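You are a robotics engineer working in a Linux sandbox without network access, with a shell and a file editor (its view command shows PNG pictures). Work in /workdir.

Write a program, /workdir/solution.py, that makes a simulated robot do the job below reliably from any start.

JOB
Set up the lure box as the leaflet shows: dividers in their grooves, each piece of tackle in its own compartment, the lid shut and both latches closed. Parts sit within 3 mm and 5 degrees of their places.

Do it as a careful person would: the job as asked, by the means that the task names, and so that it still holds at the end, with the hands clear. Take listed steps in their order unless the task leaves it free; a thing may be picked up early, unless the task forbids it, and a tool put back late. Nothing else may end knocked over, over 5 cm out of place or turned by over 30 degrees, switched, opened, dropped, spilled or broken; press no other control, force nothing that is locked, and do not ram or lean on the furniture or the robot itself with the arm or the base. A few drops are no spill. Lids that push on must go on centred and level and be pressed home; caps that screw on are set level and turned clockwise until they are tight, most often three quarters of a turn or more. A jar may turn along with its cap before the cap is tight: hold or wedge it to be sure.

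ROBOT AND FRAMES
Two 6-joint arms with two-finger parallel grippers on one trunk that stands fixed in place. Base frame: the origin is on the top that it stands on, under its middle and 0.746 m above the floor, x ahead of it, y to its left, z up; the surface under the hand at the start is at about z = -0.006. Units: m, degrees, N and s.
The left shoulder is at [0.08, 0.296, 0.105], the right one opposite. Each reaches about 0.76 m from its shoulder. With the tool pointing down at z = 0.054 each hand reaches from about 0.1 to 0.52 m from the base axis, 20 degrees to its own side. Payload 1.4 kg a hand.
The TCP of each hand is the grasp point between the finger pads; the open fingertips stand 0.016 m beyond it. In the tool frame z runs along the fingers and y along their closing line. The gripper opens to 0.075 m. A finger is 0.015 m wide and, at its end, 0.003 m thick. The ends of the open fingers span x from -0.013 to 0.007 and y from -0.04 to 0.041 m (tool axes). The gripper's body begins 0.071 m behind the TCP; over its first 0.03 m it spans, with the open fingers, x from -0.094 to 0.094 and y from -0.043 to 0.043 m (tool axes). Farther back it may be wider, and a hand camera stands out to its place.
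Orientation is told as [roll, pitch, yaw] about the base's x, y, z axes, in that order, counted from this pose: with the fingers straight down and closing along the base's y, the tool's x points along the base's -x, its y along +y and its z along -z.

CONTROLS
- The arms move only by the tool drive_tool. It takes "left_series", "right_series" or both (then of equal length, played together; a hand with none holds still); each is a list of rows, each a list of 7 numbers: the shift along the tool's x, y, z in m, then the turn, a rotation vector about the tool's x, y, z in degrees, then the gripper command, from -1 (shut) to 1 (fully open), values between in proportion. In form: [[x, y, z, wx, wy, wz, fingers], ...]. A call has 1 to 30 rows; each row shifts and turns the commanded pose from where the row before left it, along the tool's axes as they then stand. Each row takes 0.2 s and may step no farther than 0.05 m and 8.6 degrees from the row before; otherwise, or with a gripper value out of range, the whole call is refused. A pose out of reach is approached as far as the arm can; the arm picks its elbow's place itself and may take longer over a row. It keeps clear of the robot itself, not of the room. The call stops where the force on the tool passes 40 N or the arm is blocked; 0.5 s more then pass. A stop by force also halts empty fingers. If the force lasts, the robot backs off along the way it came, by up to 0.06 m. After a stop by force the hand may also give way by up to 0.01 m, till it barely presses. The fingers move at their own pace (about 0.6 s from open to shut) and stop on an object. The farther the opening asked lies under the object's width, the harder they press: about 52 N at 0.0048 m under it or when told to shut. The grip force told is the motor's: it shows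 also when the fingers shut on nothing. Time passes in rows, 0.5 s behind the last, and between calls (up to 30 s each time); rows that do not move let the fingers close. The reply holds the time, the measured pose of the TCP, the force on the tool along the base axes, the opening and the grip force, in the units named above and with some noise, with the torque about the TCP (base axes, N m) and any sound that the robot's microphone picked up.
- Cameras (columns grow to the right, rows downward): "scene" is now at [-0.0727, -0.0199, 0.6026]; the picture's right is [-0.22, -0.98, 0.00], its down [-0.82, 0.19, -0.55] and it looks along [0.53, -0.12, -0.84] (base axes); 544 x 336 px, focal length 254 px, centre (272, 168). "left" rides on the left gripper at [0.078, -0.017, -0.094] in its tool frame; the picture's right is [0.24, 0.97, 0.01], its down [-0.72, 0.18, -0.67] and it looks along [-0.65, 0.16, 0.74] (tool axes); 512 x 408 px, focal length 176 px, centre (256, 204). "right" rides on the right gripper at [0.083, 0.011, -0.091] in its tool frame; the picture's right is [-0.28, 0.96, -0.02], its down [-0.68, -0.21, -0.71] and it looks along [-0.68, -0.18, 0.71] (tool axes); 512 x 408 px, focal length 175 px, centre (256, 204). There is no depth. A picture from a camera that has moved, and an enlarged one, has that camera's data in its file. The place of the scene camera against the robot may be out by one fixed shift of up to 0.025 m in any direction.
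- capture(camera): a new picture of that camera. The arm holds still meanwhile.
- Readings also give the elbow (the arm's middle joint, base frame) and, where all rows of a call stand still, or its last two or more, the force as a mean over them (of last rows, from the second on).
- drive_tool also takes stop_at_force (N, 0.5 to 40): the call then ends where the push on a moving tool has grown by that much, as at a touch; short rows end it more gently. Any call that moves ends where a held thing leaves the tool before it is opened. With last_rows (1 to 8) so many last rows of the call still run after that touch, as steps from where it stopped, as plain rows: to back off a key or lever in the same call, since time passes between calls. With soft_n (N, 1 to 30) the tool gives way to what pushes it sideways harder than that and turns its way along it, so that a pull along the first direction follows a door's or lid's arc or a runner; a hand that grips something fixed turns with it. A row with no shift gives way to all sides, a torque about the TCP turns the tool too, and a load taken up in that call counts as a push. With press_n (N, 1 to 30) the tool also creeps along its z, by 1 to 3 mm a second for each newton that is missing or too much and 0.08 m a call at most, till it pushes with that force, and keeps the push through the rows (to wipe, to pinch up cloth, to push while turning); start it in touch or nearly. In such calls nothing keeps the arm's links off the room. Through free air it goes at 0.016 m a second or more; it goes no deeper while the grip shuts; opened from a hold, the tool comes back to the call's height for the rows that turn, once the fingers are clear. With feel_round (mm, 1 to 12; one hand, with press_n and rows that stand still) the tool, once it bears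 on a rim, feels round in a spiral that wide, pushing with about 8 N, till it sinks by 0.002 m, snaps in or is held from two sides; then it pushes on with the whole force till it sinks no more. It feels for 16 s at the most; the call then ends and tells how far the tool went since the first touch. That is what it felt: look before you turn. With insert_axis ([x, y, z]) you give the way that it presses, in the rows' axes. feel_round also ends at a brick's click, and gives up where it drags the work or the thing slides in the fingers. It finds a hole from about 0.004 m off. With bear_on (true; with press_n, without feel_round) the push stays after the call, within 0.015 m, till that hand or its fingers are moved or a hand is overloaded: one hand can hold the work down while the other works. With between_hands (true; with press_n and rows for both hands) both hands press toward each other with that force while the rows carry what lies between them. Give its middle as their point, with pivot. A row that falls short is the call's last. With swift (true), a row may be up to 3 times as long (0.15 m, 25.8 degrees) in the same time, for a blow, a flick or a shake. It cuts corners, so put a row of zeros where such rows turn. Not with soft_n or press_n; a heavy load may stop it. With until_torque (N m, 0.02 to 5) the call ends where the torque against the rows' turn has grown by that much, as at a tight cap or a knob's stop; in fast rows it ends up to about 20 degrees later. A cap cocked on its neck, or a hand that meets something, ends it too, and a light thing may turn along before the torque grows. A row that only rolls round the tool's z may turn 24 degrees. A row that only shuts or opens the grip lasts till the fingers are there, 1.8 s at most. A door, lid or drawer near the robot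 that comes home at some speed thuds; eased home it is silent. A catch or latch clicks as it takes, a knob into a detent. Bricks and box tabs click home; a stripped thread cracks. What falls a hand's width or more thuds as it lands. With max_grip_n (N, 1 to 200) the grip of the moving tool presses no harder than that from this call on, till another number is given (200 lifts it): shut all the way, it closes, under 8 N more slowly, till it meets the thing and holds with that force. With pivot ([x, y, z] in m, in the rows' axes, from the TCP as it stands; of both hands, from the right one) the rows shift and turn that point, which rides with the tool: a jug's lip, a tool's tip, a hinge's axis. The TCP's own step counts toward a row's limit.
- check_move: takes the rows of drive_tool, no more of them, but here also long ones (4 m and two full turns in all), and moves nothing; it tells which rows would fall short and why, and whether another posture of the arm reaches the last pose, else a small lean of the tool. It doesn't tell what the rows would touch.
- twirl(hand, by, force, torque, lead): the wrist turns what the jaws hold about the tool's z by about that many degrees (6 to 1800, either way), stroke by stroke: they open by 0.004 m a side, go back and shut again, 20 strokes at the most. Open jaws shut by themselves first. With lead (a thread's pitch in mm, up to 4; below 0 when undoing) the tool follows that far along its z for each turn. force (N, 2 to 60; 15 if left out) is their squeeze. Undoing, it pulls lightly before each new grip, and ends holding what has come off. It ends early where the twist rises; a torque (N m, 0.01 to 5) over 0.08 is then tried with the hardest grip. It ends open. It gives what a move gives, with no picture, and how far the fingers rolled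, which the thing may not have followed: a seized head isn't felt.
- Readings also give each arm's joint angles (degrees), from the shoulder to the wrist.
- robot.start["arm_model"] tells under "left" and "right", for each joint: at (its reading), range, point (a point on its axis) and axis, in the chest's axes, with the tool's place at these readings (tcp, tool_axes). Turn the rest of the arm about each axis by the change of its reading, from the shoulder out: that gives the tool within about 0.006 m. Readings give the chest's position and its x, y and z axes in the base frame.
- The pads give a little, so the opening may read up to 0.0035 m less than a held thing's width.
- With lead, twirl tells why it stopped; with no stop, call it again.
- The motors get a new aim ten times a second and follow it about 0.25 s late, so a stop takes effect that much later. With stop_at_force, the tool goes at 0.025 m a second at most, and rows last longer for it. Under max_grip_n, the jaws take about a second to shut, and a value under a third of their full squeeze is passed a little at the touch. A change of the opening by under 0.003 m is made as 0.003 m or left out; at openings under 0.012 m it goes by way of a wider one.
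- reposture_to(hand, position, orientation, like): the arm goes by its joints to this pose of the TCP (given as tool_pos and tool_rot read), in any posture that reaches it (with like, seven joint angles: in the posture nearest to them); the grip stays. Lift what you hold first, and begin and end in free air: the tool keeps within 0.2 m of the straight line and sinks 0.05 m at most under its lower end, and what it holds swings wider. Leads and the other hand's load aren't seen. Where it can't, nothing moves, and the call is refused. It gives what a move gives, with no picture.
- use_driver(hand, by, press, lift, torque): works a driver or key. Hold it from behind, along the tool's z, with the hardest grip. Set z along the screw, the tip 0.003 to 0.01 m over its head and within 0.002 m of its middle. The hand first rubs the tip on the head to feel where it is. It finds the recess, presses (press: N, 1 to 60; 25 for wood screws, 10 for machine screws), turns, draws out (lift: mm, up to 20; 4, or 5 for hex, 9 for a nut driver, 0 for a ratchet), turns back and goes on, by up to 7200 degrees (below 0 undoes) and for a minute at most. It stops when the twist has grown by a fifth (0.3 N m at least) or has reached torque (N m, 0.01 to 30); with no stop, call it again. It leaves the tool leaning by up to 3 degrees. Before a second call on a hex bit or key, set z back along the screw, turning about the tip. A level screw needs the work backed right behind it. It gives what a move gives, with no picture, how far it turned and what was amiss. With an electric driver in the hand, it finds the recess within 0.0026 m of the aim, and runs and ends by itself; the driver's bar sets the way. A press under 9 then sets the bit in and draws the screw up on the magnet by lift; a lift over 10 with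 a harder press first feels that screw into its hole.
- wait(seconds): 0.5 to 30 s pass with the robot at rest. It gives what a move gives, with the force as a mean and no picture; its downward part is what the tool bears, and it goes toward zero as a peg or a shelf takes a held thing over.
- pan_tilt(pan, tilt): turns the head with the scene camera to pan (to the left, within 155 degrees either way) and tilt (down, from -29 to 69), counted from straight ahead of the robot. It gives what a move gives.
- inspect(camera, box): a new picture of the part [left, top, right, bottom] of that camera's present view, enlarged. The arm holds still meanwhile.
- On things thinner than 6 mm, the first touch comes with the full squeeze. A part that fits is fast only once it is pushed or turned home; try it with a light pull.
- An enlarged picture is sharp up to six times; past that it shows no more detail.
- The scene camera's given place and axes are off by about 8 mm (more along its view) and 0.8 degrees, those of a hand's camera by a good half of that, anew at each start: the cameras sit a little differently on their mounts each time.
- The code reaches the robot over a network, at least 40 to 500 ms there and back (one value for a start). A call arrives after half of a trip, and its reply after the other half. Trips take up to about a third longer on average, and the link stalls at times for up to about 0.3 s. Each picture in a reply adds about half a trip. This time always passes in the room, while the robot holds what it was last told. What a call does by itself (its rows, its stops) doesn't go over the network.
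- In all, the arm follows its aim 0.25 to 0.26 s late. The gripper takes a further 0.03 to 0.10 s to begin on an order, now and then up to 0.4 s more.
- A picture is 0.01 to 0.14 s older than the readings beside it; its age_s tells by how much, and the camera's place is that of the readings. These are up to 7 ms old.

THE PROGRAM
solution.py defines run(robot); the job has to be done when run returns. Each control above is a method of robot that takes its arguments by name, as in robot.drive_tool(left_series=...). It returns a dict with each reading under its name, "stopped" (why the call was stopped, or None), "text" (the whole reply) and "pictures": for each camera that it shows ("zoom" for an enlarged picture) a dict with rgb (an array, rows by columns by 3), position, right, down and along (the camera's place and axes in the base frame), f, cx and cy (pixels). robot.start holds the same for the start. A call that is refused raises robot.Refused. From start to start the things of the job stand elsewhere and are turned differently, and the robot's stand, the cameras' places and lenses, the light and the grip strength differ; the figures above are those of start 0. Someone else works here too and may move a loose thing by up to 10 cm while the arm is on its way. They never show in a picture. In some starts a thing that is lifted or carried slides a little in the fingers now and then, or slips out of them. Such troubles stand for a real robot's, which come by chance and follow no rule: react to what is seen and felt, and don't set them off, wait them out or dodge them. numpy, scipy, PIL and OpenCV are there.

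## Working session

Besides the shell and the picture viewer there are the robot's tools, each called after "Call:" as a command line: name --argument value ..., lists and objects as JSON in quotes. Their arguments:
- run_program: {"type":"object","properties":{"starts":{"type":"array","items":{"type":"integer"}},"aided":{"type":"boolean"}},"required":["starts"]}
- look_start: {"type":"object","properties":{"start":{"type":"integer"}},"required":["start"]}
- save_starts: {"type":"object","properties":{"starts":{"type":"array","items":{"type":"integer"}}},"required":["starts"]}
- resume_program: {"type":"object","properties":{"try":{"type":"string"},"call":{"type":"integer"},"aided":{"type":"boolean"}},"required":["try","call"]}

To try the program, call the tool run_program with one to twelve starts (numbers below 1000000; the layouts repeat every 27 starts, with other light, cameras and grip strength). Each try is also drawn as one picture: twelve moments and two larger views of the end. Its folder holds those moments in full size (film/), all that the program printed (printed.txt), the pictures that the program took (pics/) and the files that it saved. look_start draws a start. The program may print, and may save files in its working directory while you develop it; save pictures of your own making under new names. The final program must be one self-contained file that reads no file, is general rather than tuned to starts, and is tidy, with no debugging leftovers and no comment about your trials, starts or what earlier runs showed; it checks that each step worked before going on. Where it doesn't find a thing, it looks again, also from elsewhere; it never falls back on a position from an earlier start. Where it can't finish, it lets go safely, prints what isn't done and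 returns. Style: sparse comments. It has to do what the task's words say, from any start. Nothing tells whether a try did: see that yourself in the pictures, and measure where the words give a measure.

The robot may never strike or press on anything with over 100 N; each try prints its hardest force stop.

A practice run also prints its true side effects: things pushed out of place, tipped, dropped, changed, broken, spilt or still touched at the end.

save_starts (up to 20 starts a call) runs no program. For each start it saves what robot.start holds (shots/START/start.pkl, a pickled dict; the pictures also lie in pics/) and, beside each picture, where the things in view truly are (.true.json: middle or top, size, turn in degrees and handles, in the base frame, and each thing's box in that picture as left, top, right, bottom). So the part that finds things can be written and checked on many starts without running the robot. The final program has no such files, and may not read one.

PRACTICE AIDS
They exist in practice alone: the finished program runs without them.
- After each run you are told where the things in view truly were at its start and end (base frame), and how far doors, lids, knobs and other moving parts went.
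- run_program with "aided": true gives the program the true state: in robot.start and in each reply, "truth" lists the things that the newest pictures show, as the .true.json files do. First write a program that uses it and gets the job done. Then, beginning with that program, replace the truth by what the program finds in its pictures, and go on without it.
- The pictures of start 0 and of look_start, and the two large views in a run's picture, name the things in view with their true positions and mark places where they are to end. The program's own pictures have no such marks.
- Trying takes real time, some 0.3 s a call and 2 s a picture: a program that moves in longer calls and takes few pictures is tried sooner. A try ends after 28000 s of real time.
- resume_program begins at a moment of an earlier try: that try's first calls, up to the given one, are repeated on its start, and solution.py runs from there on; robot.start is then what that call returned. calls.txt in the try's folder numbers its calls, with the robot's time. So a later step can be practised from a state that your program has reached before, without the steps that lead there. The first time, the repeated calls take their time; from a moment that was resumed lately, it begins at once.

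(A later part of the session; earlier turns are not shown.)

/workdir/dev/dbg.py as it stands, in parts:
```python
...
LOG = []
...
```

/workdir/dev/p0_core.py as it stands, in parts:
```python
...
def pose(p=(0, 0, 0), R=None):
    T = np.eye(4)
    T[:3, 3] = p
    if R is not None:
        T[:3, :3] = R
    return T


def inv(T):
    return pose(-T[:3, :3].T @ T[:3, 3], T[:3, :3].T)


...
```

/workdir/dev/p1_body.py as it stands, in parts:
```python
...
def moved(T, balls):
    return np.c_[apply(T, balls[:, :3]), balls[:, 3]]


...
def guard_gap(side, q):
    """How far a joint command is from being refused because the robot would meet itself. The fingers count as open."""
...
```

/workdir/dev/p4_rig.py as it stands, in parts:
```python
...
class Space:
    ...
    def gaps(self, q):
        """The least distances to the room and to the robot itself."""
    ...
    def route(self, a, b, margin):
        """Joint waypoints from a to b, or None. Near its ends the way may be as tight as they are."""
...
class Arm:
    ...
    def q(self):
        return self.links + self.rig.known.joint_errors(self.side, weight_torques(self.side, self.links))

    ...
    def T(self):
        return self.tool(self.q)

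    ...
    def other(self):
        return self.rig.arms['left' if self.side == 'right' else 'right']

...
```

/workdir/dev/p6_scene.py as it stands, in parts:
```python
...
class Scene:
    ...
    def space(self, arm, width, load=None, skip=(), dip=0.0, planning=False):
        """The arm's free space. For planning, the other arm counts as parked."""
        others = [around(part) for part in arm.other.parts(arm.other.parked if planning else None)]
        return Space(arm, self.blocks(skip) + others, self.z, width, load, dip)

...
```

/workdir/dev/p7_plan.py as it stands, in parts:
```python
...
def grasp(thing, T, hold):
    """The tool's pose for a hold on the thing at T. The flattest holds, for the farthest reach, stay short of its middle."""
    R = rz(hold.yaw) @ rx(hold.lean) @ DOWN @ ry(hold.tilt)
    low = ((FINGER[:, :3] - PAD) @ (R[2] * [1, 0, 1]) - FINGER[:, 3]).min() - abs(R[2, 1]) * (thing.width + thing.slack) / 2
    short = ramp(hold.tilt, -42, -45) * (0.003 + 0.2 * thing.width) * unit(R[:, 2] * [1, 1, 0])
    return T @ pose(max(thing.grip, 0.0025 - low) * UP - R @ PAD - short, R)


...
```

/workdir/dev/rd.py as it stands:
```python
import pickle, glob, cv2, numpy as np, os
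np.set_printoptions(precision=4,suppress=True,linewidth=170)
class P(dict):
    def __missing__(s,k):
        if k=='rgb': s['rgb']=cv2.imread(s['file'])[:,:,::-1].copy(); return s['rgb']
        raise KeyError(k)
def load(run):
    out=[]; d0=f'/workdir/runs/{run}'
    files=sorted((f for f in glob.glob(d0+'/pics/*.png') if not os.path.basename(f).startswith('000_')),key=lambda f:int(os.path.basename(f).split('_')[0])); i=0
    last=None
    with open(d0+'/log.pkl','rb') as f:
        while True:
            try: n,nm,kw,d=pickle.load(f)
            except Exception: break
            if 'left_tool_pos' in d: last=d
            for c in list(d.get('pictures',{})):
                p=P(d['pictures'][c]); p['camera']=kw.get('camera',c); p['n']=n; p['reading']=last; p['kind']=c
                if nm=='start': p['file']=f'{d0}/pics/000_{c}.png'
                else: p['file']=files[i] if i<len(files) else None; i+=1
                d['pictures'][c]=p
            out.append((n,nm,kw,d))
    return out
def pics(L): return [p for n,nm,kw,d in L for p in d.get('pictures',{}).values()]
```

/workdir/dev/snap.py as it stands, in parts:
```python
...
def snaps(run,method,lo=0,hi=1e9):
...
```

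```bash
cd /workdir/dev; sed -n 1,400p p8_job.py
```

```text
# ---------------------------------------------------------------- the job

class Job:
    def __init__(self, robot):
        self.rig = Rig(robot)
        self.scene, self.known, self.arms = Scene(self.rig), self.rig.known, self.rig.arms
        self.overview, self.homes, self.fitted, self.begun = None, {}, {}, set()
        self.held, self.hold, self.origin, self.offset = None, None, None, pose()

    # moving about

    def go(self, arm, goal):
        """Moves through free air to a tool pose or to joint angles."""
        if arm.adrift:
            self.travel(arm, arm.parked)
            arm.anchor()
        self.travel(arm, goal if np.ndim(goal) == 1 else arm.solve(goal, -1))

    def travel(self, arm, q):
        load = moved(inv(grasp(self.held, pose(), self.hold)), self.held.balls) if self.held and self.hold.arm is arm else None
        for _ in range(6):
            space = self.scene.space(arm, max(arm.width, arm.opening), load)
            if space.gaps(arm.q)[0] < 0:
                arm.glide(shifted(arm.T, 0.03 * unit(UP - arm.T[:3, 2])))
            way = None if q is None else space.route(arm.q, q, 0.028) or space.route(arm.q, q, 0.012)
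            if way is None:
                break
            stopped = arm.follow(way[1:], 0.04 if load is None else 0.03, rest=3)
            log('go', arm.side, q.round(), len(way), stopped)
            if not stopped:
                return
            if stopped != BARRED:
                raise Trouble('the %s arm was stopped: %s' % (arm.side, stopped))
        if way is None and q is not None and q is not arm.parked:
            arm.shunned.append(q)
        raise Trouble('there is no free way for the %s arm' % arm.side)

    def raise_arms(self):
        for arm in self.arms.values():
            T, turn = arm.T, rz(arm.q[0])
            lifts = [arm.solve(pose(T[:3, 3] + 0.05 * UP, turn @ ry(-a) @ turn.T @ T[:3, :3])) for a in (0, 10, 20, 30)]
            arm.follow([q for q in lifts if q is not None][:1] + [np.r_[arm.q[0], RAISED], arm.parked])
        return True

    def park(self, but=None):
        for arm in self.arms.values():
            if arm is not but and np.abs(arm.q - arm.parked).max() > 5:
                self.go(arm, arm.parked)

    def use(self, arm):
        self.park(but=arm)
        if not arm.calibrated:
            self.calibrate(arm)

    # looking about

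    def face(self, point, turn=0.0, tilt=58.0):
        return self.rig.turn_head(deg(np.arctan2(point[1], point[0] + 0.16)) + turn, tilt)

    def box_outline(self, scale=1.1):
        return corners(block(self.scene.B, -scale * BOX * [1, 1, 0], scale * BOX))

    def find_box(self):
        """Looks for the box with the head; once it is known, near where it was. Returns the view of it."""
        scene, views, first = self.scene, [], self.overview is None
        before = scene.B
        self.park()
        for turn in (0, -40, 40, -80, 80) if first else (0, -25, 25):
            views.append(self.rig.turn_head(turn - 15, 52) if first else self.face(before[:3, 3], turn))
            rough = scene.find_box(views, [0.25, 0, 0], 0.9) if first else scene.find_box(views, before[:3, 3], 0.2)
            if rough is None:
                continue
            view = self.face(rough[:3, 3])
            again = scene.find_box([view], rough[:3, 3], 0.35 if first else 0.2)
            T = rough if again is None else again
            self.known.reset_box(T if first or T[:3, 0] @ before[:3, 0] > 0 else T @ pose(R=rz(180)))
            near = self.rig.close_up(view, self.box_outline(1.2))
            if not first:
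                self.sight_lid(near)
            if self.known.learn_box(near, scene.bands, 0.02, 0.3) > 0.3:
                view.T = self.known.camera(view)
                return view
            self.known.reset_box(before)
        raise Trouble('the lure box is not to be seen')

    def survey(self):
        scene, views = self.scene, [self.find_box()]
        self.overview = self.rig.close_up(views[0], ring(0.5, 0) + scene.B[:3, 3], 9)
        views += [self.face(scene.B[:3, 3], 45, 55), self.face(scene.B[:3, 3], 0, 35)]
        if not scene.find_furniture(views):
            scene.find_furniture(views + [self.face(scene.B[:3, 3], -35, 40)])
        self.face(scene.B[:3, 3])
        self.calibrate(self.arms['right'])
        self.overview.T = self.known.camera(self.overview)
        self.locate(scene.tackle + ['rack'], [self.overview])
        return True

    def viewpoints(self, arm, points, count, share=0.85):
        """Joint settings from which the hand's camera sees these points."""
        rng, space, mount = np.random.default_rng(0), self.scene.space(arm, OPEN), self.known.hand_camera(arm.side)
        view, middle, found = View(self.rig.lenses[arm.side], arm.T @ mount), points.mean(0), []
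        for part in arm.parts()[:6]:
            view.hide(part)
        screens = [lid_block(self.scene.B, self.scene.lid)] * (self.scene.lid > 0) + FRAME
        for far in np.maximum(np.linspace(0.14, 0.5, 15000), 0.27):
            eye = middle + rng.uniform([-far, -far, far / 2], [far, far, far / 2 + 0.16])
            R = rot(rng.normal(size=3) * [0.45, 0.45, 0]) @ rz(rng.uniform(0, 360)) @ DOWN
            view.T = pose(eye, R @ mount[:3, :3])
            if R[2, 2] < -0.55 and view.shows(view.project(points), 5).mean() >= share:
                q = arm.solve(view.T @ inv(mount), 5)
                if q is not None and not behind(middle[None], eye, screens)[0] and space.clearance(q) > 0.035:
                    found.append(q)
            if len(found) >= (count if far < 0.28 else count / 3):
                break
        return found

    def calibrate(self, arm):
        """Looks at the box from many sides, which tells the errors of the arm's joints and of its camera."""
        options, before, bands = self.viewpoints(arm, self.box_outline(), 60), copy.deepcopy(self.known), self.scene.bands
        views, fits = [], []
        for _ in range(min(14, len(options))):
            spread = [min([norm((q - view.q) * [1, 1.5, 1.5, 1, 1, 0.4]) for view in views] or [-norm(q - arm.q)]) for q in options]
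            try:
                self.go(arm, options.pop(int(np.argmax(spread))))
            except Trouble:
                continue
            views.append(self.rig.close_up(self.rig.wide(arm.side), self.box_outline(1.12 if any(fits) else 1.35)))
            fits.append(self.known.learn_next(views[-1], bands, np.count_nonzero(fits)))
            if np.count_nonzero(fits) == 8:
                break
        log('cal', np.array(fits))
        # A first view that fits the wrong edges spoils the others, so other orders are tried too.
        for first in (2, 4, 6) * any(fit < 0.47 for fit in fits):
            other, again = copy.deepcopy(before), []
            for view in views[first:] + views[:first]:
                again.append(other.learn_next(view, bands, np.count_nonzero(again)))
            log('cal', np.array(again))
            if sum(again) > sum(fits):
                self.known.x, self.known.cov, fits = other.x, other.cov, again
        if np.count_nonzero(fits) < 4:
            if arm.side == 'left':
                self.rig.able.remove(arm)
            raise Trouble('the %s hand gets no good view of the box' % arm.side)
        arm.calibrated = True

    def look_over(self):
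        """A fine view of the table with the arms out of the way; the last such view while something is held."""
        if not self.held:
            self.park()
            self.overview = self.rig.close_up(self.face(self.scene.B[:3, 3]), ring(0.5, 0) + self.scene.B[:3, 3], 4)
            self.scene.refresh(self.overview)
        return self.overview

    def look_into_box(self):
        scene, arm = self.scene, self.arms['right']
        self.use(arm)
        points = apply(scene.B, lattice(np.linspace(-0.13, 0.13, 6), [-0.07, 0, 0.07], [0.025]))
        self.go(arm, min(self.viewpoints(arm, points, 40, 1.0) or [arm.q],
                         key=lambda q: norm((arm.tool(q) @ self.known.mount[arm.side])[:3, 3] - scene.B[:3, 3] - 0.27 * UP)))
        wide = self.rig.wide(arm.side)
        if not self.sight_box(wide):
            self.find_box()
            raise Trouble('the box is not where it was')
        return wide

    def look_around(self, centre):
        """Views of the table from the head, then from a hand for what the head has not seen, beginning near centre."""
        yield self.rig.close_up(self.face(centre), ring(0.17, 0) + centre, 2)
        self.park()
        P = lattice(np.arange(-0.05, 0.8, 0.04), np.arange(-0.8, 0.45, 0.04), [self.scene.z + 0.015])
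        box = [block(self.scene.B, BOX * [-1, -1, 0], BOX), lid_block(self.scene.B, self.scene.lid)]
        P = P[self.scene.open_to(P, 0.015, box) & (norm(P - ARM_BASE['right'], axis=1) < 0.8)]

        def unseen(view, radius):
            return P[behind(P, view.T[:3, 3], box) | ~view.shows(view.project(P[:, None] + ring(radius, 0, 6))).all(1)]

        for turn in (-45, 40, 0):
            view = self.rig.close_up(self.face(self.scene.B[:3, 3], turn, 60), P, 4)
            yield view
            P = unseen(view, 0.03) if turn else P
        for _ in range(8):
            crowd = (norm(P[:, None] - P, axis=2) < 0.1).sum(1)
            target = P[np.argmax(np.minimum(crowd, 12) * np.exp(-norm(P - centre, axis=1) / 0.25))] if len(P) else centre
            for arm in self.rig.able:
                options = self.viewpoints(arm, ring(0.1, 0) + target, 12)
                if options:
                    self.use(arm)
                    self.go(arm, min(options, key=lambda q: norm((arm.tool(q) @ self.known.mount[arm.side])[:2, 3] - target[:2])))
                    view = self.rig.close_up(self.rig.wide(arm.side), ring(0.25, 0) + target, 4)
                    yield view
                    P = unseen(view, 0.02)
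                    break
            P = P[norm(P - target, axis=1) > 0.05]

    def locate(self, things, views=()):
        """Finds pieces of tackle, or the 'rack', anywhere on the table; first those that might pass for others."""
        scene, missing = self.scene, sorted(things, key=lambda t: getattr(t, 'mark', None) not in ('pink', 'orange'))
        last = scene.rack if missing == ['rack'] else missing[0].T
        for view in itertools.chain(views, self.look_around((scene.B if last is None else last)[:3, 3])):
            missing = [t for t in missing if not (scene.find_rack([view], scene.B[:3, 3], 0.65) if t == 'rack' else
                                                  scene.find_tackle(t, [view], scene.B[:3, 3], 0.8))]
            if not missing:
                break
        self.face(scene.B[:3, 3])
        return not missing

    def sight_box(self, view, hidden=()):
        """Follows the box, which slides easily."""
        seen, known, bands = view.without(hidden), self.known, self.scene.bands
        known.loosen_box(0.001, 0.4)
        bumped = copy.deepcopy(known)
        bumped.loosen_box(0.006, 2.5)
        before = self.scene.B  #D
        far = bumped.learn_box(seen, bands, 0.015)
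        near = known.learn_box(seen, bands, 0.004, max(0.4, far - 0.04))
        if far > 0.4 and near <= max(0.4, far - 0.04):
            known.x, known.cov = bumped.x, bumped.cov
        log('box', view.camera, near, far, local(before, self.scene.B))
        view.T = seen.T
        return max(near, far) > 0.4

    def sight_lid(self, view):
        """Tells a shut lid from an open one by the edges that fit better."""
        opened, shut = (self.known.learn_box(view, bands, 0.015, np.inf) for bands in (box_bands, shut_box_bands))
        log('lid', opened, shut)
        self.scene.lid = 0.0 if shut > opened else LID_OPEN

    # taking and placing

    def take(self, thing, hold):
        """Closes the fingers on the thing, unless a closer look shows it in its place. Returns whether they did."""
        scene, arm, boxed = self.scene, hold.arm, thing.seat is not None
        self.use(arm)
        arm.opening = opening = min(OPEN, thing.width + (0.007 if boxed else thing.slack))
        self.go(arm, shifted(grasp(thing, scene.where(thing), hold), hold.out))
        before, failed, thing.failed = scene.where(thing), thing.failed, (*thing.failed, hold)
        self.sight(thing, arm)
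        if thing.done:
            return False
        T = scene.where(thing)
        again = rated(thing, T, hold, grip_space(scene, thing, arm, boxed), boxed)
        log('take', thing.name, hold.merit, arm.side, hold[2:5], again and again.merit, 'moved', local(before, T), check(self, thing, T))
        if apart(before, T) > 0.015:
            thing.failed = failed
        if again is None or again.merit < min(hold.merit - 2, 6) or apart(before, T) > 0.015:
            raise Trouble('the %s is not where it was' % thing.name)
        G = grasp(thing, T, hold)
        stopped = arm.glide(shifted(G, 0.85 * hold.out), G, step=0.008)
        miss = np.inf if stopped or apart(arm.T, G) > 0.009 else arm.settle(G, 0.001, 3)
        if miss < 0.005:
            arm.set_fingers(0, thing.squeeze)
        log('gripped', stopped, miss, arm.width * 1000, self.rig.reply[arm.side + '_wrist_force'])
        if not arm.has(thing):
            arm.set_fingers(opening)
            arm.glide(shifted(G, hold.out))
            arm.adrift |= miss > 0.005
            raise Trouble('the fingers did not get hold of the %s' % thing.name)
        self.offset, thing.failed = offset_in(arm.T, G), ()
        return True

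    def sight(self, thing, arm):
        """Measures a thing below the hand."""
        scene, T, wide = self.scene, self.scene.where(thing), self.rig.wide(arm.side)
        if thing.slot is not None:
            scene.refresh(wide)
            if not scene.sight_rack([wide]):
                self.locate(['rack'], [wide])
                raise Trouble('the dividers are not where they were')
            return
        if isinstance(thing, Handle):
            if not self.sight_box(wide):
                self.find_box()
            return
        if thing.seat is not None:
            self.sight_box(wide)
            if self.sight_seat(thing, wide) <= thing.fair:
                thing.seat = None
                raise Trouble('the %s is not where it was' % thing.name)
            return
        scene.refresh(wide, but=thing)
        near = self.rig.close_up(wide, moved(T, thing.balls + [0, 0, 0, 0.02]))
        seen, quality = scene.fit_lying(thing, [near], T)
        log('sight', quality)
        if quality < thing.good and (scene.find_tackle(thing, [near], T[:3, 3], 0.04, quality) or
                                     scene.find_tackle(thing, [wide], T[:3, 3], 0.15, quality + 0.1)):
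            return
        if quality > thing.fair:
            thing.T = seen
        else:
            self.locate([thing])
            raise Trouble('the %s is not where it was' % thing.name)

    def lift(self, thing, hold):
        G = grasp(thing, self.scene.where(thing), hold)
        self.held, self.hold, self.origin = thing, hold, self.scene.where(thing)
        thing.T = thing.seat = thing.slot = None
        hold.arm.glide(shifted(G, hold.out))
        self.keep(thing, hold.arm)

    def keep(self, thing, arm):
        """Makes sure that the thing is still in the hand."""
        if arm.width < 0.0006:
            log('LOST', thing.name, arm.width, self.rig.reply['text'][-300:])
            self.held = None
            raise Trouble('the %s slipped from the fingers' % thing.name)

    def put_aside(self, thing, hold):
        """Sets the held thing down on the table, to be taken anew."""
        scene, boxed = self.scene, self.scene.in_box(self.origin)
        _, legs, stop = stopover(scene, thing, *self.ends(thing), scene.free_spots(self.overview)) if boxed else (0, [[hold]], self.origin)
        if legs:
            self.set_down(thing, legs[0][-1], stop)

    def recover(self, thing):
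        """Looks for a thing that has got lost, in the box and then on the table. Returns whether it was found."""
        wide, scene, thing.seat = self.look_into_box(), self.scene, thing.place
        if thing in scene.tackle:
            thing.seat = inv(scene.B) @ scene.find_in_box(thing, self.rig.close_up(wide, self.box_outline(1), 4))
        if self.sight_seat(thing, wide) > thing.good:
            return True
        thing.seat, thing.done = None, False
        return thing in scene.tackle and self.locate([thing])

    def bring(self, thing, hold, T):
        """Carries the held thing to just above the pose T."""
        try:
            self.go(hold.arm, shifted(grasp(thing, T, hold), hold.out))
        finally:
            self.keep(thing, hold.arm)

    def sight_held(self, thing, hold, over_box):
        """Measures how the thing sits in the fingers, and the box if it is below. Returns False if the box has gone."""
        arm, G = hold.arm, grasp(thing, pose(), hold)
        before = arm.T @ self.offset @ inv(G)
        near, load = moved(before, thing.balls + [0, 0, 0, 0.015]), [thing.solid(before)]
        wide = self.rig.wide(arm.side)
        if over_box and not self.sight_box(wide, load):
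            self.find_box()
            return False
        views = [self.rig.close_up(wide, near)]
        if over_box:
            views.append(self.rig.close_up(self.rig.wide('scene'), np.vstack([near[:, :3], self.box_outline()]), 2))
            if not self.sight_box(views[1], load):
                views.pop()
        if isinstance(thing, Divider):
            sigma = [0.0006, 0.004, 0.002, 0.03, 0.012, 0.01]
        else:
            sigma = [0.002, 0.002, 0.0015] + ([0, 0, 0] if thing.alike else [0, 0.05, 0.05])
        T, quality = self.scene.outline(thing, views, before, sigma)
        if quality < thing.good:
            slid = [self.scene.outline(thing, views, shifted(before, arm.T[:3, :3] @ [x, 0, z]), sigma)
                    for x in (-0.014, -0.007, 0, 0.007, 0.014) for z in (0, 0.006)]
            T, quality = best_fit([(T, quality)] + [(S, q - 0.04) for S, q in slid])
        log('held', quality, local(before, T), check(self, thing, T))
        if quality > thing.fair:
            self.offset = inv(arm.T) @ T @ G
        return True

    def sight_seat(self, thing, wide, within=0.0017):
        """Measures a thing in the box. Returns how well its outline fits."""
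        scene, T = self.scene, self.scene.where(thing)
        near = self.rig.close_up(wide, moved(T, thing.balls + [0, 0, 0, 0.015]))
        if isinstance(thing, Divider):
            T, quality = scene.outline(thing, [near], T, [0.001, 0.0005, 0.002, 0.01, 0.01, 0.02])
        else:
            T, quality = scene.fit_lying(thing, [near], T)
        log('seat', thing.name, quality, local(scene.B @ thing.place, T), check(self, thing, T))
        if quality > thing.fair:
            thing.seat = inv(scene.B) @ T
            miss = gap(thing.place, thing.seat)
            thing.done = norm(miss[:2]) < within and miss[2] < within + 0.0008 and norm(miss[3:]) < rad(3)
        return quality

    def let_go(self, thing, hold):
        arm, self.held = hold.arm, None
        arm.set_fingers(thing.width + 0.007)
        arm.glide(shifted(arm.T, 0.8 * hold.out), rest=2)

    def tool_for(self, thing, hold, T):
        """The tool's pose that has the held thing at T."""
        return grasp(thing, T, hold) @ inv(self.offset)

    def set_down(self, thing, hold, T):
        self.bring(thing, hold, T)
        self.sight_held(thing, hold, False)
        arm, P = hold.arm, self.tool_for(thing, hold, T)
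        if arm.glide(shifted(P, 0.01 * UP), shifted(P, -0.0015 * UP), step=0.005, rest=3) or gap(P, arm.T)[2] > 0.007:
            arm.glide(shifted(P, hold.out))
            raise Trouble('the %s does not come down onto the table' % thing.name)
        self.let_go(thing, hold)
        thing.T = T

    def lower(self, arm, P):
        """Comes down to just above the pose P. Returns whether nothing was in the way."""
        arm.settle(shifted(P, 0.044 * UP), 0.0006, 6)
        log('hover', gap(P, arm.T)[:3] @ self.scene.B[:3, :3] * 1000)
        for height, step in ((0.031, 0.004), (0.014, 0.006), (0.003, 0.004)):
            goal = shifted(P, height * UP)
```

```bash
cd /workdir/dev; sed -n 401,700p p8_job.py; cat p9_run.py
```

```text
            stopped = arm.glide(goal, step=step)
            log('down', height, stopped, gap(goal, arm.T)[:3] @ self.scene.B[:3, :3] * 1000, self.rig.reply[arm.side + '_wrist_force'])
            if not stopped and 0.003 < gap(goal, arm.T)[2] < 0.006:
                arm.settle(goal, 0.002, 1)
            if stopped or gap(goal, arm.T)[2] > 0.0035:
                return False
        return True

    def leave(self, thing, hold, P):
        """Sets the thing on the box's floor at the tool pose P, lets go and checks how it sits."""
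        arm = hold.arm
        if isinstance(thing, Divider):
            for depth in (0.006, 0.012, 0.02):
                stopped = arm.glide(shifted(P, -depth * UP), step=0.004)
                log('home', gap(P, arm.T)[:3] @ self.scene.B[:3, :3] * 1000, self.rig.reply[arm.side + '_wrist_force'])
                if stopped or gap(P, arm.T)[2] < 0.0018:
                    break
            arm.glide(P, step=0.003)
        else:
            arm.settle(shifted(P, 0.0015 * UP), 0.0007, 7)
        log('set', gap(P, arm.T)[:3] @ self.scene.B[:3, :3] * 1000)
        self.let_go(thing, hold)
        thing.seat = thing.place
        self.sight(thing, arm)

    def set_in(self, thing, hold):
        """Lowers the held thing into its place in the box."""
        scene, arm = self.scene, hold.arm
        nudges = [[0, 0.0015], [0, -0.0015], [0.0012, 0], [-0.0012, 0], [0, 0.003], [0, -0.003]] * isinstance(thing, Divider)
        for nudge in [[0, 0], [0, 0]] + nudges:
            if norm(gap(arm.T, shifted(grasp(thing, scene.B @ thing.place, hold), hold.out))[:3]) > 0.012:
                self.bring(thing, hold, scene.B @ thing.place)
            if self.sight_held(thing, hold, True):
                P = self.tool_for(thing, hold, scene.B @ pose([*nudge, 0]) @ thing.place)
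                if self.lower(arm, P) and arm.has(thing):
                    return self.leave(thing, hold, P)
                arm.glide(shifted(P, hold.out), rest=2)
                self.keep(thing, arm)
        if not nudges:
            self.put_aside(thing, hold)
        raise Trouble('the %s does not go into its place' % thing.name)

    def move_on(self, thing, legs, stop):
        """Takes the thing to its place in the box, or to a stop on the table."""
        _, first, last = legs[0]
        if self.held is not thing:
            if not self.take(thing, first):
                return
            if stop is None and thing in self.scene.tackle and thing.seat is not None and apart(thing.seat, thing.place) < 0.012:
                P = self.tool_for(thing, first, self.scene.B @ thing.place)
                first.arm.glide(shifted(P, 0.004 * UP), step=0.004)
                return self.leave(thing, first, P)
            self.lift(thing, first)
        if stop is None:
            self.set_in(thing, last)
        else:
            self.set_down(thing, last, stop)

    def ends(self, thing):
        """The holds on a thing where it is, and those at its place."""
        scene = self.scene
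        firsts = [self.hold] if self.held is thing else holds(scene, thing, scene.where(thing), thing.seat is not None)
        return firsts, holds(scene, thing, scene.B @ thing.place, True)

    def slide(self, body, goals, worth, spared=None):
        """Slides the box or the rack over the table, first clearing its way. Returns whether a slide was to be had."""
        scene, view = self.scene, self.look_over()
        movable = [t for t in scene.tackle if t is not spared and t.T is not None and top(holds(scene, t, t.T, False)) > 3]
        plan = best_slide(scene, body, goals, worth, view, movable)
        if plan is None:
            log('NO SLIDE', body)
            return False
        log('SLIDE', body, plan.merit, local(scene.pose_of(body), plan.goal), plan.hold[2:5], plan.hold.merit, [t.name for t in plan.in_the_way])
        self.homes.setdefault(body, scene.pose_of(body))
        lane = [around(moved(T, OUTLINES[body])) for T in between(scene.pose_of(body), plan.goal, 4)]
        for thing in plan.in_the_way:
            _, legs, stop = stopover(scene, thing, *self.ends(thing), scene.free_spots(view, lane))
            if not legs:
                raise Trouble('the %s is in the way of the %s' % (thing.name, body))
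            self.move_on(thing, legs, stop)
        handle, hold, arm = plan.handle, plan.hold, plan.hold.arm
        self.take(handle, hold)
        grip = inv(scene.pose_of(body)) @ grasp(handle, scene.where(handle), hold)
        arm.glide(*[T @ grip for T in between(scene.pose_of(body), plan.goal, 12)[1:]], step=0.005, rest=2)
        log('slid', local(plan.goal @ grip, arm.T), self.rig.reply[arm.side + '_wrist_force'])
        T = arm.T @ inv(grip)
        T = pose([*T[:2, 3], scene.z], rz(yaw_of(T)))
        if body == 'box':
            self.known.move_box(T)
            self.known.loosen_box(0.005, 3)
        else:
            scene.rack = T
        self.let_go(handle, hold)
        self.sight(handle, arm)
        log('after', local(plan.goal, scene.pose_of(body)))
        return True

    def begin(self, stroke, styles, opening, skip):
        """Brings an arm to the start of a stroke. Returns the arm and the stroke's poses."""
        found = strokes(self.scene, stroke, styles, opening, skip)
        if not found:
            raise Trouble('no arm reaches it')
        _, arm, style = found[0]
        log('stroke', stroke.__name__, found[0].merit, arm.side, style)
        self.use(arm)
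        arm.opening = opening
        for _ in range(3):
            self.go(arm, stroke(self.scene.B, *style)[0])
            if not self.sight_box(self.rig.wide(arm.side)):
                self.find_box()
            poses = stroke(self.scene.B, *style)
            if norm(gap(arm.T, poses[0])[:3]) < 0.012:
                return arm, poses
        raise Trouble('the box does not stay put')

    # the steps

    def fit_divider(self, groove):
        scene, d = self.scene, self.fitted.get(groove)
        if d is None or d.slot is not None:
            if scene.rack is None and not self.locate(['rack']):
                raise Trouble('the dividers are not to be seen')
            place = pose([*groove, FLOOR])
            lasts = holds(scene, Divider(0), scene.B @ place, True)
            d = max(scene.racked, key=lambda d: top(pairs(d, holds(scene, d, scene.where(d), False), lasts)))
            self.fitted[groove], d.place = d, place
        return self.stow(d)

    def stow(self, thing):
        """Brings a thing one step nearer to its place. Returns whether it is there."""
        scene = self.scene
        self.begun.add(thing)
        if thing.done:
            return True
        if self.held is not thing and scene.where(thing) is None and not self.recover(thing):
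            raise Trouble('the %s is not to be seen' % thing.name)
        firsts, lasts = self.ends(thing)
        legs, stop = pairs(thing, firsts, lasts), None
        merit = top(legs)
        log('plan', thing.name, top(firsts), top(lasts), merit)
        if merit < 5 and thing in scene.tackle and firsts and lasts:
            staged = stopover(scene, thing, firsts, lasts, scene.free_spots(self.look_over()))
            log('stopover', staged[0], staged[1] and staged[2][:3, 3])
            if staged[0] > merit + 2:
                merit, legs, stop = staged
        if merit < (2 if thing.slot is None else 6) and not self.held and self.make_room(thing, firsts, lasts, merit):
            return False
        if not legs:
            raise Trouble('the %s is out of reach' % thing.name)
        self.move_on(thing, legs, stop)
        return thing.done

    def make_room(self, thing, firsts, lasts, merit):
        """Slides the rack or the box so that the thing and its place come within reach."""
        scene = self.scene
        body = 'rack' if thing.slot is not None and top(firsts) < top(lasts) else 'box'
        if body == 'rack':
            def ease(there):
                return min(top(pairs(d, holds(there, d, there.where(d), False), lasts)) for d in {scene.racked[0], scene.racked[-1]})
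        else:
            upright = list(itertools.product(self.rig.able, TILTS[:3], [0]))
            boxed = thing.seat is not None
            asides = [(shifted(scene.B, way), 1) for way in ring(0.06, 0, 8)] + [(shifted(scene.B, [9, 9, 0]), 3)]
            styles = upright if boxed else list(dict.fromkeys(
                style for T, count in asides for style in styles_of(holds(scene.supposing(body, T), thing, scene.where(thing), False), count)))

            def ease(there):
                first = top(styles and holds(there, thing, there.where(thing), boxed, styles))
                return min(first, top(first > 0 and holds(there, thing, there.B @ thing.place, True, upright)))

        def worth(there):
            gained = ease(there)
            return gained if gained > max(merit, 0) + 3 else -np.inf

        return self.slide(body, poses_around(scene.pose_of(body), 0.15, 0.025, range(-45, 46, 15)), worth, thing)

    def put_back(self, body):
        """Slides the box or the rack back to about where it stood; the box so that its latches can be reached."""
        scene, worth = self.scene, latch_room if body == 'box' else lambda there: 10
        home = self.homes.get(body, scene.pose_of(body))

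        def near(T, shift, turn):
            return norm(gap(T, home)[:2]) < shift and abs(gap(T, home)[5]) < rad(turn)

        back = near(scene.pose_of(body), 0.04, 23)
        if back and worth(scene) > 2:
            return True
        goals = [(cost, T) for cost, T in poses_around(home, 0.028, 0.014, (-16, 0, 16)) if near(T, 0.032, 20)]
        if self.slide(body, goals, worth):
            return False
        if not back:
            raise Trouble('the way back is not free')
        return True

    def check_seats(self, things):
        """Looks at these things in the box once more, and mends what has shifted."""
        wide = self.look_into_box()
        for thing in things:
            thing.done = self.sight_seat(thing, wide, 0.0022) > thing.fair and thing.done
        for thing in things:
            self.persist(self.stow, thing)
        return True

    def shut_lid(self):
        scene = self.scene
        arm, poses = self.begin(lid_stroke, lid_styles(), CAGE, ['lid', *LATCHES])
        arm.glide(*poses[1:], step=0.008, rest=5)
        view = self.rig.wide(arm.side)
        self.known.loosen_box(0.004, 1.5)
        self.sight_lid(view)
        if scene.lid or not self.sight_box(view):
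            self.find_box()
        return scene.lid == 0

    def close_latch(self, x, presses):
        scene = self.scene
        if scene.latches[x] > 14:
            arm, poses = self.begin(latch_stroke, latch_styles(x), 0, ['lid', x])
            arm.glide(poses[1], step=0.006)
            arm.settle(poses[1], 0.001, 2)
            arm.glide(*poses[2:], step=0.004)
        else:
            arm, poses = self.begin(pinch_stroke, latch_styles(x, (21, 16, 11, 6, 2), (0, 180)), PINCH, ['lid', x])
            self.pinch(arm, *poses, next(presses))
        wide = self.rig.wide(arm.side)
        if not self.sight_box(wide):
            wide = self.find_box()
        near = self.rig.close_up(wide, [[*apply(scene.B, [x, -0.098, 0.035]), 0.04]])
        return scene.sight_latch(x, near) and scene.latches[x] < 4

    def pinch(self, arm, above, on_lid, press):
        """Bears on the lid with one finger, so that the box stays put, and snaps the latch home with the other."""
        out = gap(on_lid, above)[:3]
        arm.glide(shifted(on_lid, 0.17 * out), step=0.005)
        arm.settle(shifted(on_lid, 0.11 * out), 0.001, 2)
        stopped = arm.press(on_lid, [0, np.sign(on_lid[:3, 1] @ self.scene.B[:3, 1]) * PINCH / 2, TIP], -press * UP)
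        log('press', press, local(on_lid, arm.T), self.rig.reply[arm.side + '_wrist_force'])
        self.rig.sounds.clear()
        for opening in [] if stopped else np.arange(PINCH - 0.008, 0.02, -0.004):
            arm.set_fingers(opening, 45)
            log('pinch', arm.width, self.rig.reply[arm.side + '_grip_force'], self.rig.reply[arm.side + '_wrist_force'])
            if any('click' in sound for sound in self.rig.sounds):
                break
        here = arm.T
        arm.press(here, UP, np.zeros(3))
        arm.glide(shifted(here, out - 0.003 * self.scene.B[:3, 1]), step=0.005)

    def persist(self, step, *arguments, tries=12):
        """Repeats a step till it reports success."""
        for _ in range(tries):
            try:
                if step(*arguments):
                    return
                trouble = Trouble('it did not come right in %d tries' % tries)
            except Trouble as error:
                log('TROUBLE', error)
                trouble = error
        raise trouble

    def can_do_without(self, step):
        """Whether the job goes on after this step has failed, as nothing is missing from the box for it."""
        return step in (self.stow, self.check_seats, self.put_back) and all(
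            t.seat is not None and norm(gap(t.seat, t.place)[:3]) < 0.02 for t in self.begun)

    def withdraw(self):
        """Returns what is still held to where it was taken from, and moves the hands clear."""
        if self.held:
            self.set_down(self.held, self.hold, self.origin)
        self.park()
        return True

    def steps(self):
        yield 'raise the arms', self.raise_arms
        yield 'find the box and the parts', self.survey
        for k, groove in enumerate(GROOVES, 1):
            yield 'fit divider %d' % k, self.fit_divider, groove
        yield 'check the dividers', self.check_seats, self.scene.dividers
        for thing in self.scene.tackle:
            yield 'stow the ' + thing.name, self.stow, thing
        yield 'put the box back', self.put_back, 'box'
        yield 'put the divider block back', self.put_back, 'rack'
        yield 'check the tackle', self.check_seats, self.scene.tackle
        yield 'shut the lid', self.shut_lid
        for side, x in zip(('left', 'right'), LATCHES):
            yield 'close the %s latch' % side, self.close_latch, x, itertools.chain((18, 25), itertools.repeat(31))


def run(robot):
    job = Job(robot)

    def attempt(name, *step):
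        log('==', name)
        try:
            job.persist(*step)
        except (Trouble, robot.Refused) as trouble:
            log('FAILED', name, trouble)
            print('Could not %s: %s.' % (name, trouble))
            return False
        return True

    JOB.append(job)  #D
    steps = job.steps()
    for name, *step in steps:
        if not attempt(name, *step) and not job.can_do_without(step[0]):
            print('Not done: %s.' % '; '.join([name] + [later[0] for later in steps]))
            break
    attempt('move the hands clear', job.withdraw)
```

```bash
cd /workdir/dev; cat sh.sh; ls ../runs | tail -12; ./sh.sh 038_start216 375 402 | cut -c1-220 | head -50
```

```text
#!/bin/sh
# sh.sh run from to [exclude]
awk -v a=$2 -v b=$3 '$1>=a && $1<=b' /workdir/runs/$1/out.txt | grep -v " go \| box \| cal ${4:+\|$4}" | awk '{$2="";print}' | sed 's/ \+/ /g; s/est-truth/E/; s/crankbait/bait/; s/\[ /[/g; s/ \]/]/g; s/-0\. /0 /g; s/\b0\. /0 /g; s/ yaw 0.0//; s/ tilt 0$//; s/ None//' | cut -c1-160
037_start240
037_start241
037_start242
038_start216
038_start217
038_start218
038_start219
038_start221
038_start223
038_start225
038_start228
038_start229
379 gripped 0.005 29.400 [1.0, 1.0, 0.3]
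380 TROUBLE there is no free way for the right arm
380 plan yellow bobber 11.453 8.378 -inf
380 stopover 7.751 [0.26 0.26 0.001]
388 held 0.517 [4.2 2. -0.4 0 0 0.] E [-1.3 0.1 0.5] tilt 1
389 BARRED right hand would fall short: row 15, 16, 17, 18, 19, 20 (row 15: the arm would meet the robot's body; short by 0.005 m and 0.0 degrees; no clear post
391 TROUBLE the yellow bobber does not come down onto the table
391 plan yellow bobber 11.453 8.378 -inf
391 stopover 8.196 [0.28 0.28 0.001]
395 held 0.410 [0.7 0.7 0.4 0 0 0.] E [-0.9 0.7 1.1] tilt 1
399 plan yellow bobber 14.000 8.378 7.571
399 TROUBLE there is no free way for the right arm
399 plan yellow bobber 14.000 8.378 7.571
399 TROUBLE there is no free way for the right arm
399 plan yellow bobber 14.000 8.378 7.571
399 TROUBLE there is no free way for the right arm
399 plan yellow bobber 14.000 8.378 7.571
399 TROUBLE there is no free way for the right arm
399 plan yellow bobber 14.000 8.378 7.571
399 TROUBLE there is no free way for the right arm
399 plan yellow bobber 14.000 8.378 7.571
399 TROUBLE there is no free way for the right arm
399 plan yellow bobber 14.000 8.378 7.571
399 TROUBLE there is no free way for the right arm
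399 plan yellow bobber 14.000 8.378 7.571
399 TROUBLE there is no free way for the right arm
399 plan yellow bobber 14.000 8.378 7.571
399 TROUBLE there is no free way for the right arm
399 FAILED stow the yellow bobber there is no free way for the right arm
399 == move the hands clear
399 TROUBLE there is no free way for the right arm
399 TROUBLE there is no free way for the right arm
399 TROUBLE there is no free way for the right arm
399 TROUBLE there is no free way for the right arm
399 TROUBLE there is no free way for the right arm
399 TROUBLE there is no free way for the right arm
399 TROUBLE there is no free way for the right arm
399 TROUBLE there is no free way for the right arm
399 TROUBLE there is no free way for the right arm
399 TROUBLE there is no free way for the right arm
399 TROUBLE there is no free way for the right arm
399 TROUBLE there is no free way for the right arm
399 FAILED move the hands clear there is no free way for the right arm
```

```bash
cd /workdir/dev; cat snap.py; cat k12.py; cat v.py; cat w.py
```

```text
"""snap.py run... : replays runs with their own code, pickles the Job at the entry of chosen methods.
snaps(run, method) then yields (call, job, args) made of the PRESENT code, wired to the logged replies."""
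import sys,io,types,pickle,importlib.util,contextlib
import lib
from lib import *
METHODS='sight sight_held stow locate check_seats shut_lid close_latch recover keep survey fit_divider sight_box find_box put_back'.split()
class Pk(pickle.Pickler):
    def persistent_id(s,o):
        if isinstance(o,(types.FunctionType,Replay,types.GeneratorType,itertools.chain)) or type(o).__name__ in('View','Shape'): return 'x'
        if isinstance(o,np.ndarray) and o.size>1e5: return 'x'
class Un(pickle.Unpickler):
    def persistent_load(s,i): return None
    def find_class(s,m,n): return getattr(lib,n) if m=='sol' else super().find_class(m,n)
class Truthful(Replay):
    last_text=''
    @property
    def seen_truth(s):
        now=[]; k=s.i
        while k>0 and not(now and s.L[k][1]=='drive_tool'): now+=(s.L[k][3].get('truth') or [])*bool(s.L[k][3].get('pictures')); k-=1
        return dict(now=now,**{'box':t for t in now if t['name']=='lure box'})
def make(run,until=1500):
    spec=importlib.util.spec_from_file_location('sol',f'/workdir/runs/{run}/solution.py'); S=importlib.util.module_from_spec(spec); sys.modules['sol']=S; spec.loader.exec_module(S)
    R=Replay(run); R.L=R.L[:until]; R.__dict__.update(seen_truth=None,last_text=''); out=[]
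    for m in METHODS:
        def new(self,*a,m=m,old=getattr(S.Job,m,None)):
            f=io.BytesIO(); Pk(f).dump((self,a)); out.append((m,R.i,f.getvalue()))
            for e in R.L[1:max(1,R.i-30)]:
                for p in e[3].get('pictures',{}).values(): p.pop('rgb',0)
            return old(self,*a)
        setattr(S.Job,m,new)
    try:
        with contextlib.redirect_stdout(io.StringIO()): S.run(R)
    except Replay.End: pass
    pickle.dump(out,open(f'/workdir/runs/{run}/snaps.pkl','wb')); print(run,R.i,len(R.L),len(out))
def snaps(run,method,lo=0,hi=1e9):
    if not os.path.exists(f'/workdir/runs/{run}/snaps.pkl'): make(run)
    R=Truthful(run); fresh={t.name:t for t in tackle_list()}
    for m,i,b in pickle.load(open(f'/workdir/runs/{run}/snaps.pkl','rb')):
        if m==method and lo<=i<=hi:
            job,a=Un(io.BytesIO(b)).load(); R.i=i; job.rig.robot=R; job.rig.lenses=dict(R.start['pictures'])
            for t in job.scene.tackle: t.__dict__.update(fresh[t.name].__dict__)
            job.__dict__.setdefault('begun',set())
            yield i,job,a
def watch(ims,keep=lambda:True):
    """draws every outline fit into ims"""
    old=lib.match
    def match(views,parts,T,sigma,screens=(),pivot=(0,0,0)):
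        T1,q=old(views,parts,T,sigma,screens,pivot)
        for v in views if keep() else []:
            im=show(v)
            for s,at in parts: draw_shape(im,v,s,T@at,screens,(255,0,0)); draw_shape(im,v,s,T1@at,screens,(0,255,0))
            cv2.putText(im,'q%.2f'%q,(5,20),0,.6,(255,0,255),2); ims.append(im)
        return T1,q
    lib.match=match
if __name__=='__main__':
    from multiprocessing import Pool
    with Pool(2,maxtasksperchild=1) as P: P.map(make,sys.argv[1:],1)
from snap import *
from v import sheet
LOG[:]=[print]; ims=[]
for i,job,(th,arm) in snaps('037_start242','sight',440,480):
    sc=job.scene; T=sc.where(th); wide=job.rig.wide(arm.side)
    if th.seat is not None: job.sight_box(wide)
    near=job.rig.close_up(wide,moved(T,th.balls+[0,0,0,.02])); T,q=sc.fit_lying(th,[near],T); print(i,q,deg(np.arccos(T[2,2])),apply(T,th.grip*UP)-sc.z*UP)
    im=show(near); [draw_shape(im,near,s,T,sc.screens([near],T,[th]),(0,255,0)) for s in th.shapes]; ims.append(im)
    if th.seat is None: th.T=T
    else: th.seat=inv(sc.B)@T
    f,l=job.ends(th); print(top(f),top(l),top(pairs(th,f,l)),[h[2:5] for h in f[:3]])
sheet(ims)
"""v.py run call... : the pictures of these calls"""
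import sys
from rd import *
import os
if os.path.exists('/tmp/a.png'): os.remove('/tmp/a.png')
def sheet(ims,w=480,h=380,per=3):
    out=[]
    for im in ims:
        k=min(w/im.shape[1],h/im.shape[0]); im=cv2.resize(im,None,fx=k,fy=k,interpolation=cv2.INTER_AREA); out.append(cv2.copyMakeBorder(im,0,h+1-im.shape[0],0,w+1-im.shape[1],0))
    out+=[out[0]*0]*(-len(out)%per if len(out)>per else 0)
    cv2.imwrite('/tmp/a.png',np.vstack([np.hstack(out[i:i+per]) for i in range(0,len(out),per)]))
if __name__=='__main__':
    ims=[]
    for a in sys.argv[1:]:
        if '_' in a: P={p['n']:p for p in pics(load(a))}; continue
        a=str(min(P,key=lambda n:abs(n-int(a)-.1))); im=cv2.imread(P[int(a)]['file']); im=(255*(im/255)**.75).astype('u1'); cv2.putText(im,a,(5,20),0,.6,(255,0,255),2); ims.append(im)
    sheet(ims)
"""w.py run method call... [run method call...]: present code from the snapshots just before these calls, fits drawn"""
from snap import *
from v import sheet
ims=[]; watch(ims); lib.LOG[:]=[print]
for a in sys.argv[1:]:
    if '_start' in a: run=a
    elif not a.isdigit(): method=a
    else:
        i,job,args=list(snaps(run,method,int(a)-6,int(a)-1))[-1]; job.rig.robot.i=i; n=len(ims)
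        try: getattr(job,method)(*args)
        except (Trouble,Replay.End) as e: print('->',repr(e))
        for im in ims[n:]: cv2.putText(im,a,(5,45),0,.6,(255,0,255),2)
sheet(ims[:12],400,320,4)
```

```bash
cd /workdir/dev; awk '$1>=368 && $1<=399' ../runs/038_start216/out.txt | cut -c1-200 | head -24; sed -n '372,402p' ../runs/038_start216/calls.txt | cut -c1-160; cat > k13.py <<'E'
from snap import *
LOG[:]=[print]
for i,job,(th,) in snaps('038_start216','stow',380,399):
    arm=job.arms['right']; sc=job.scene
    load = moved(inv(grasp(job.held, pose(), job.hold)), job.held.balls) if job.held else None
    sp=sc.space(arm,max(arm.width,arm.opening),load)
    print(i,arm.q.round(),arm.T[:3,3],sp.gaps(arm.q),guard_gap('right',arm.q-arm.errors),arm.adrift,[s.round() for s in arm.shunned], 'left',arm.other.q.round())
    print(sp.gaps(arm.parked), sp.route(arm.q,arm.parked,0.012))
    if i==399: break
E
python3 k13.py
```

```text
369 664 stopover 8.092 [0.32  0.28  0.001]
371 678 go right [ 6. 60. 40. 39.  4.  5.] 15 None
373 678 sight 0.387
373 678 take yellow bobber 11.453 right (-42, 0, 0) 11.632 moved [-4.4  1.  -0.   0.   0.   0. ] est-truth [-2.3  3.  -0.2] yaw 0.0 tilt 0
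379 690 gripped None 0.005 29.400 [1.0, 1.0, 0.3]
380 692 TROUBLE there is no free way for the right arm
380 692 plan yellow bobber 11.453 8.378 -inf
380 692 stopover 7.751 [0.26  0.26  0.001]
386 717 go right [76. 58. 40. 51. 28. 38.] 29 None
388 717 held 0.517 [ 4.2  2.  -0.4  0.   0.   0. ] est-truth [-1.3  0.1  0.5] yaw 0.0 tilt 1
389 717 BARRED right hand would fall short: row 15, 16, 17, 18, 19, 20 (row 15: the arm would meet the robot's body; short by 0.005 m and 0.0 degrees; no clear posture reaches the last pose from here;
391 721 TROUBLE the yellow bobber does not come down onto the table
391 721 plan yellow bobber 11.453 8.378 -inf
391 721 stopover 8.196 [0.28  0.28  0.001]
393 725 go right [74. 54. 49. 39. 18. 23.] 5 None
395 725 held 0.410 [0.7 0.7 0.4 0.  0.  0. ] est-truth [-0.9  0.7  1.1] yaw 0.0 tilt 1
399 735 plan yellow bobber 14.000 8.378 7.571
399 735 TROUBLE there is no free way for the right arm
399 735 plan yellow bobber 14.000 8.378 7.571
399 735 TROUBLE there is no free way for the right arm
399 735 plan yellow bobber 14.000 8.378 7.571
399 735 TROUBLE there is no free way for the right arm
399 735 plan yellow bobber 14.000 8.378 7.571
399 735 TROUBLE there is no free way for the right arm
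372 678.2 s capture
373 678.8 s inspect
374 682.6 s drive_tool
375 683.9 s drive_tool
376 685.2 s drive_tool
377 686.7 s drive_tool
378 688.8 s drive_tool
379 690.1 s drive_tool
380 692.5 s drive_tool
381 700.4 s check_move
382 707.3 s drive_tool
383 707.7 s check_move
384 714.6 s drive_tool
385 715.0 s check_move
386 716.7 s drive_tool
387 717.1 s capture
388 717.7 s inspect
389 718.5 s check_move
390 718.9 s check_move
391 720.6 s drive_tool
392 722.4 s check_move
393 725.3 s drive_tool
394 725.7 s capture
395 726.3 s inspect
396 730.5 s drive_tool
397 731.9 s drive_tool
398 732.3 s check_move
399 735.0 s drive_tool
400 766.4 s pan_tilt
401 766.8 s capture
402 767.4 s inspect
038_start216 402 403 125
380 [ 6. 58. 43. 38.  4.  5.] [ 0.6809 -0.2409  0.0552] (np.float64(0.03255423183489545), np.float64(0.05)) 0.16325 False [array([70., 59., 40., 42., 16., 19.])] left [-11. -15.  69.  70.  -1.  -1.]
(0.045000000000000005, np.float64(0.05)) [array([ 6.3007, 58.0902, 42.9614, 37.5918,  3.9038,  4.801 ]), array([-125.,    0.,   65.,   75.,    0.,    0.])]
391 [77. 57. 43. 50. 28. 39.] [0.2473 0.2517 0.0526] (np.float64(0.025230371299080165), np.float64(0.02428002186541384)) 0.026615034017510357 False [array([70., 59., 40., 42., 16., 19.]), array([77., 56., 50., 43., 28., 39.])] left [-11. -15.  69.  70.  -1.  -1.]
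(0.045000000000000005, np.float64(0.05)) [array([76.7802, 56.7258, 42.6501, 50.2741, 28.1628, 39.2142]), array([81.5474, 41.7258, 56.8556, 50.6236, 28.6328, 37.4345]), array([86.3147, 26.7258, 71.0611, 50.9731, 29.1029, 35.6549]), array([84.4616, 16.506 , 72.2605, 49.8311, 15.1829, 36.2326]), array([73.5691, 15.6635, 71.8408, 51.1321, 14.3448, 34.3602]), array([62.5581, 14.7974, 71.4549, 52.4544, 13.5418, 32.4567]), array([51.5471, 13.9313, 71.0689, 53.7767, 12.7388, 30.5532]), array([40.5163, 13.0613, 70.6887, 55.1026, 11.9416, 28.6445]), array([29.4855, 12.1912, 70.3084, 56.4284, 11.1444, 26.7358]), array([18.4547, 11.3212, 69.9281, 57.7543, 10.3472, 24.8272]), array([ 7.4239, 10.4512, 69.5478, 59.0801,  9.5501, 22.9185]), array([-3.6069,  9.5811, 69.1676, 60.406 ,  8.7529, 21.0098]), array([-14.6377,   8.7111,  68.7873,  61.7318,   7.9557,  19.1011]), array([-25.6685,   7.8411,  68.407 ,  63.0576,   7.1585,  17.1924]), array([-36.6993,   6.971 ,  68.0267,  64.3835,   6.3613,  15.2837]), array([-47.7301,   6.101 ,  67.6465,  65.7093,   5.5642,  13.375 ]), array([-58.7609,   5.231 ,  67.2662,  67.0352,   4.767 ,  11.4664]), array([-69.7917,   4.361 ,  66.8859,  68.361 ,   3.9698,   9.5577]), array([-80.8225,   3.4909,  66.5056,  69.6869,   3.1726,   7.649 ]), array([-91.8533,   2.6209,  66.1253,  71.0127,   2.3755,   5.7403]), array([-102.8841,    1.7509,   65.7451,   72.3386,    1.5783,    3.8316]), array([-113.9149,    0.8808,   65.3648,   73.6644,    0.7811,    1.9229]), array([-125.,    0.,   65.,   75.,    0.,    0.])]
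399 [74. 53. 52. 36. 18. 23.] [0.2634 0.2618 0.0436] (np.float64(0.005599530244684818), np.float64(0.02871735522170279)) 0.05534203792614532 False [array([70., 59., 40., 42., 16., 19.]), array([77., 56., 50., 43., 28., 39.])] left [-11. -15.  69.  70.  -1.  -1.]
(0.045000000000000005, np.float64(0.05)) None
```

```bash
cd /workdir/dev; python3 v.py 038_start216 401 394 038_start217 5 185 038_start221 5 365; ls ../runs/038_start216 ../runs/038_start216/film
```

```text
../runs/038_start216:
calls.txt
film
film.png
log.pkl
out.txt
pics
printed.txt
snaps.pkl
solution.py

../runs/038_start216/film:
00_0s.png
01_35s.png
02_74s.png
03_122s.png
04_174s.png
05_261s.png
06_329s.png
07_448s.png
08_498s.png
09_596s.png
10_664s.png
11_768s.png
```

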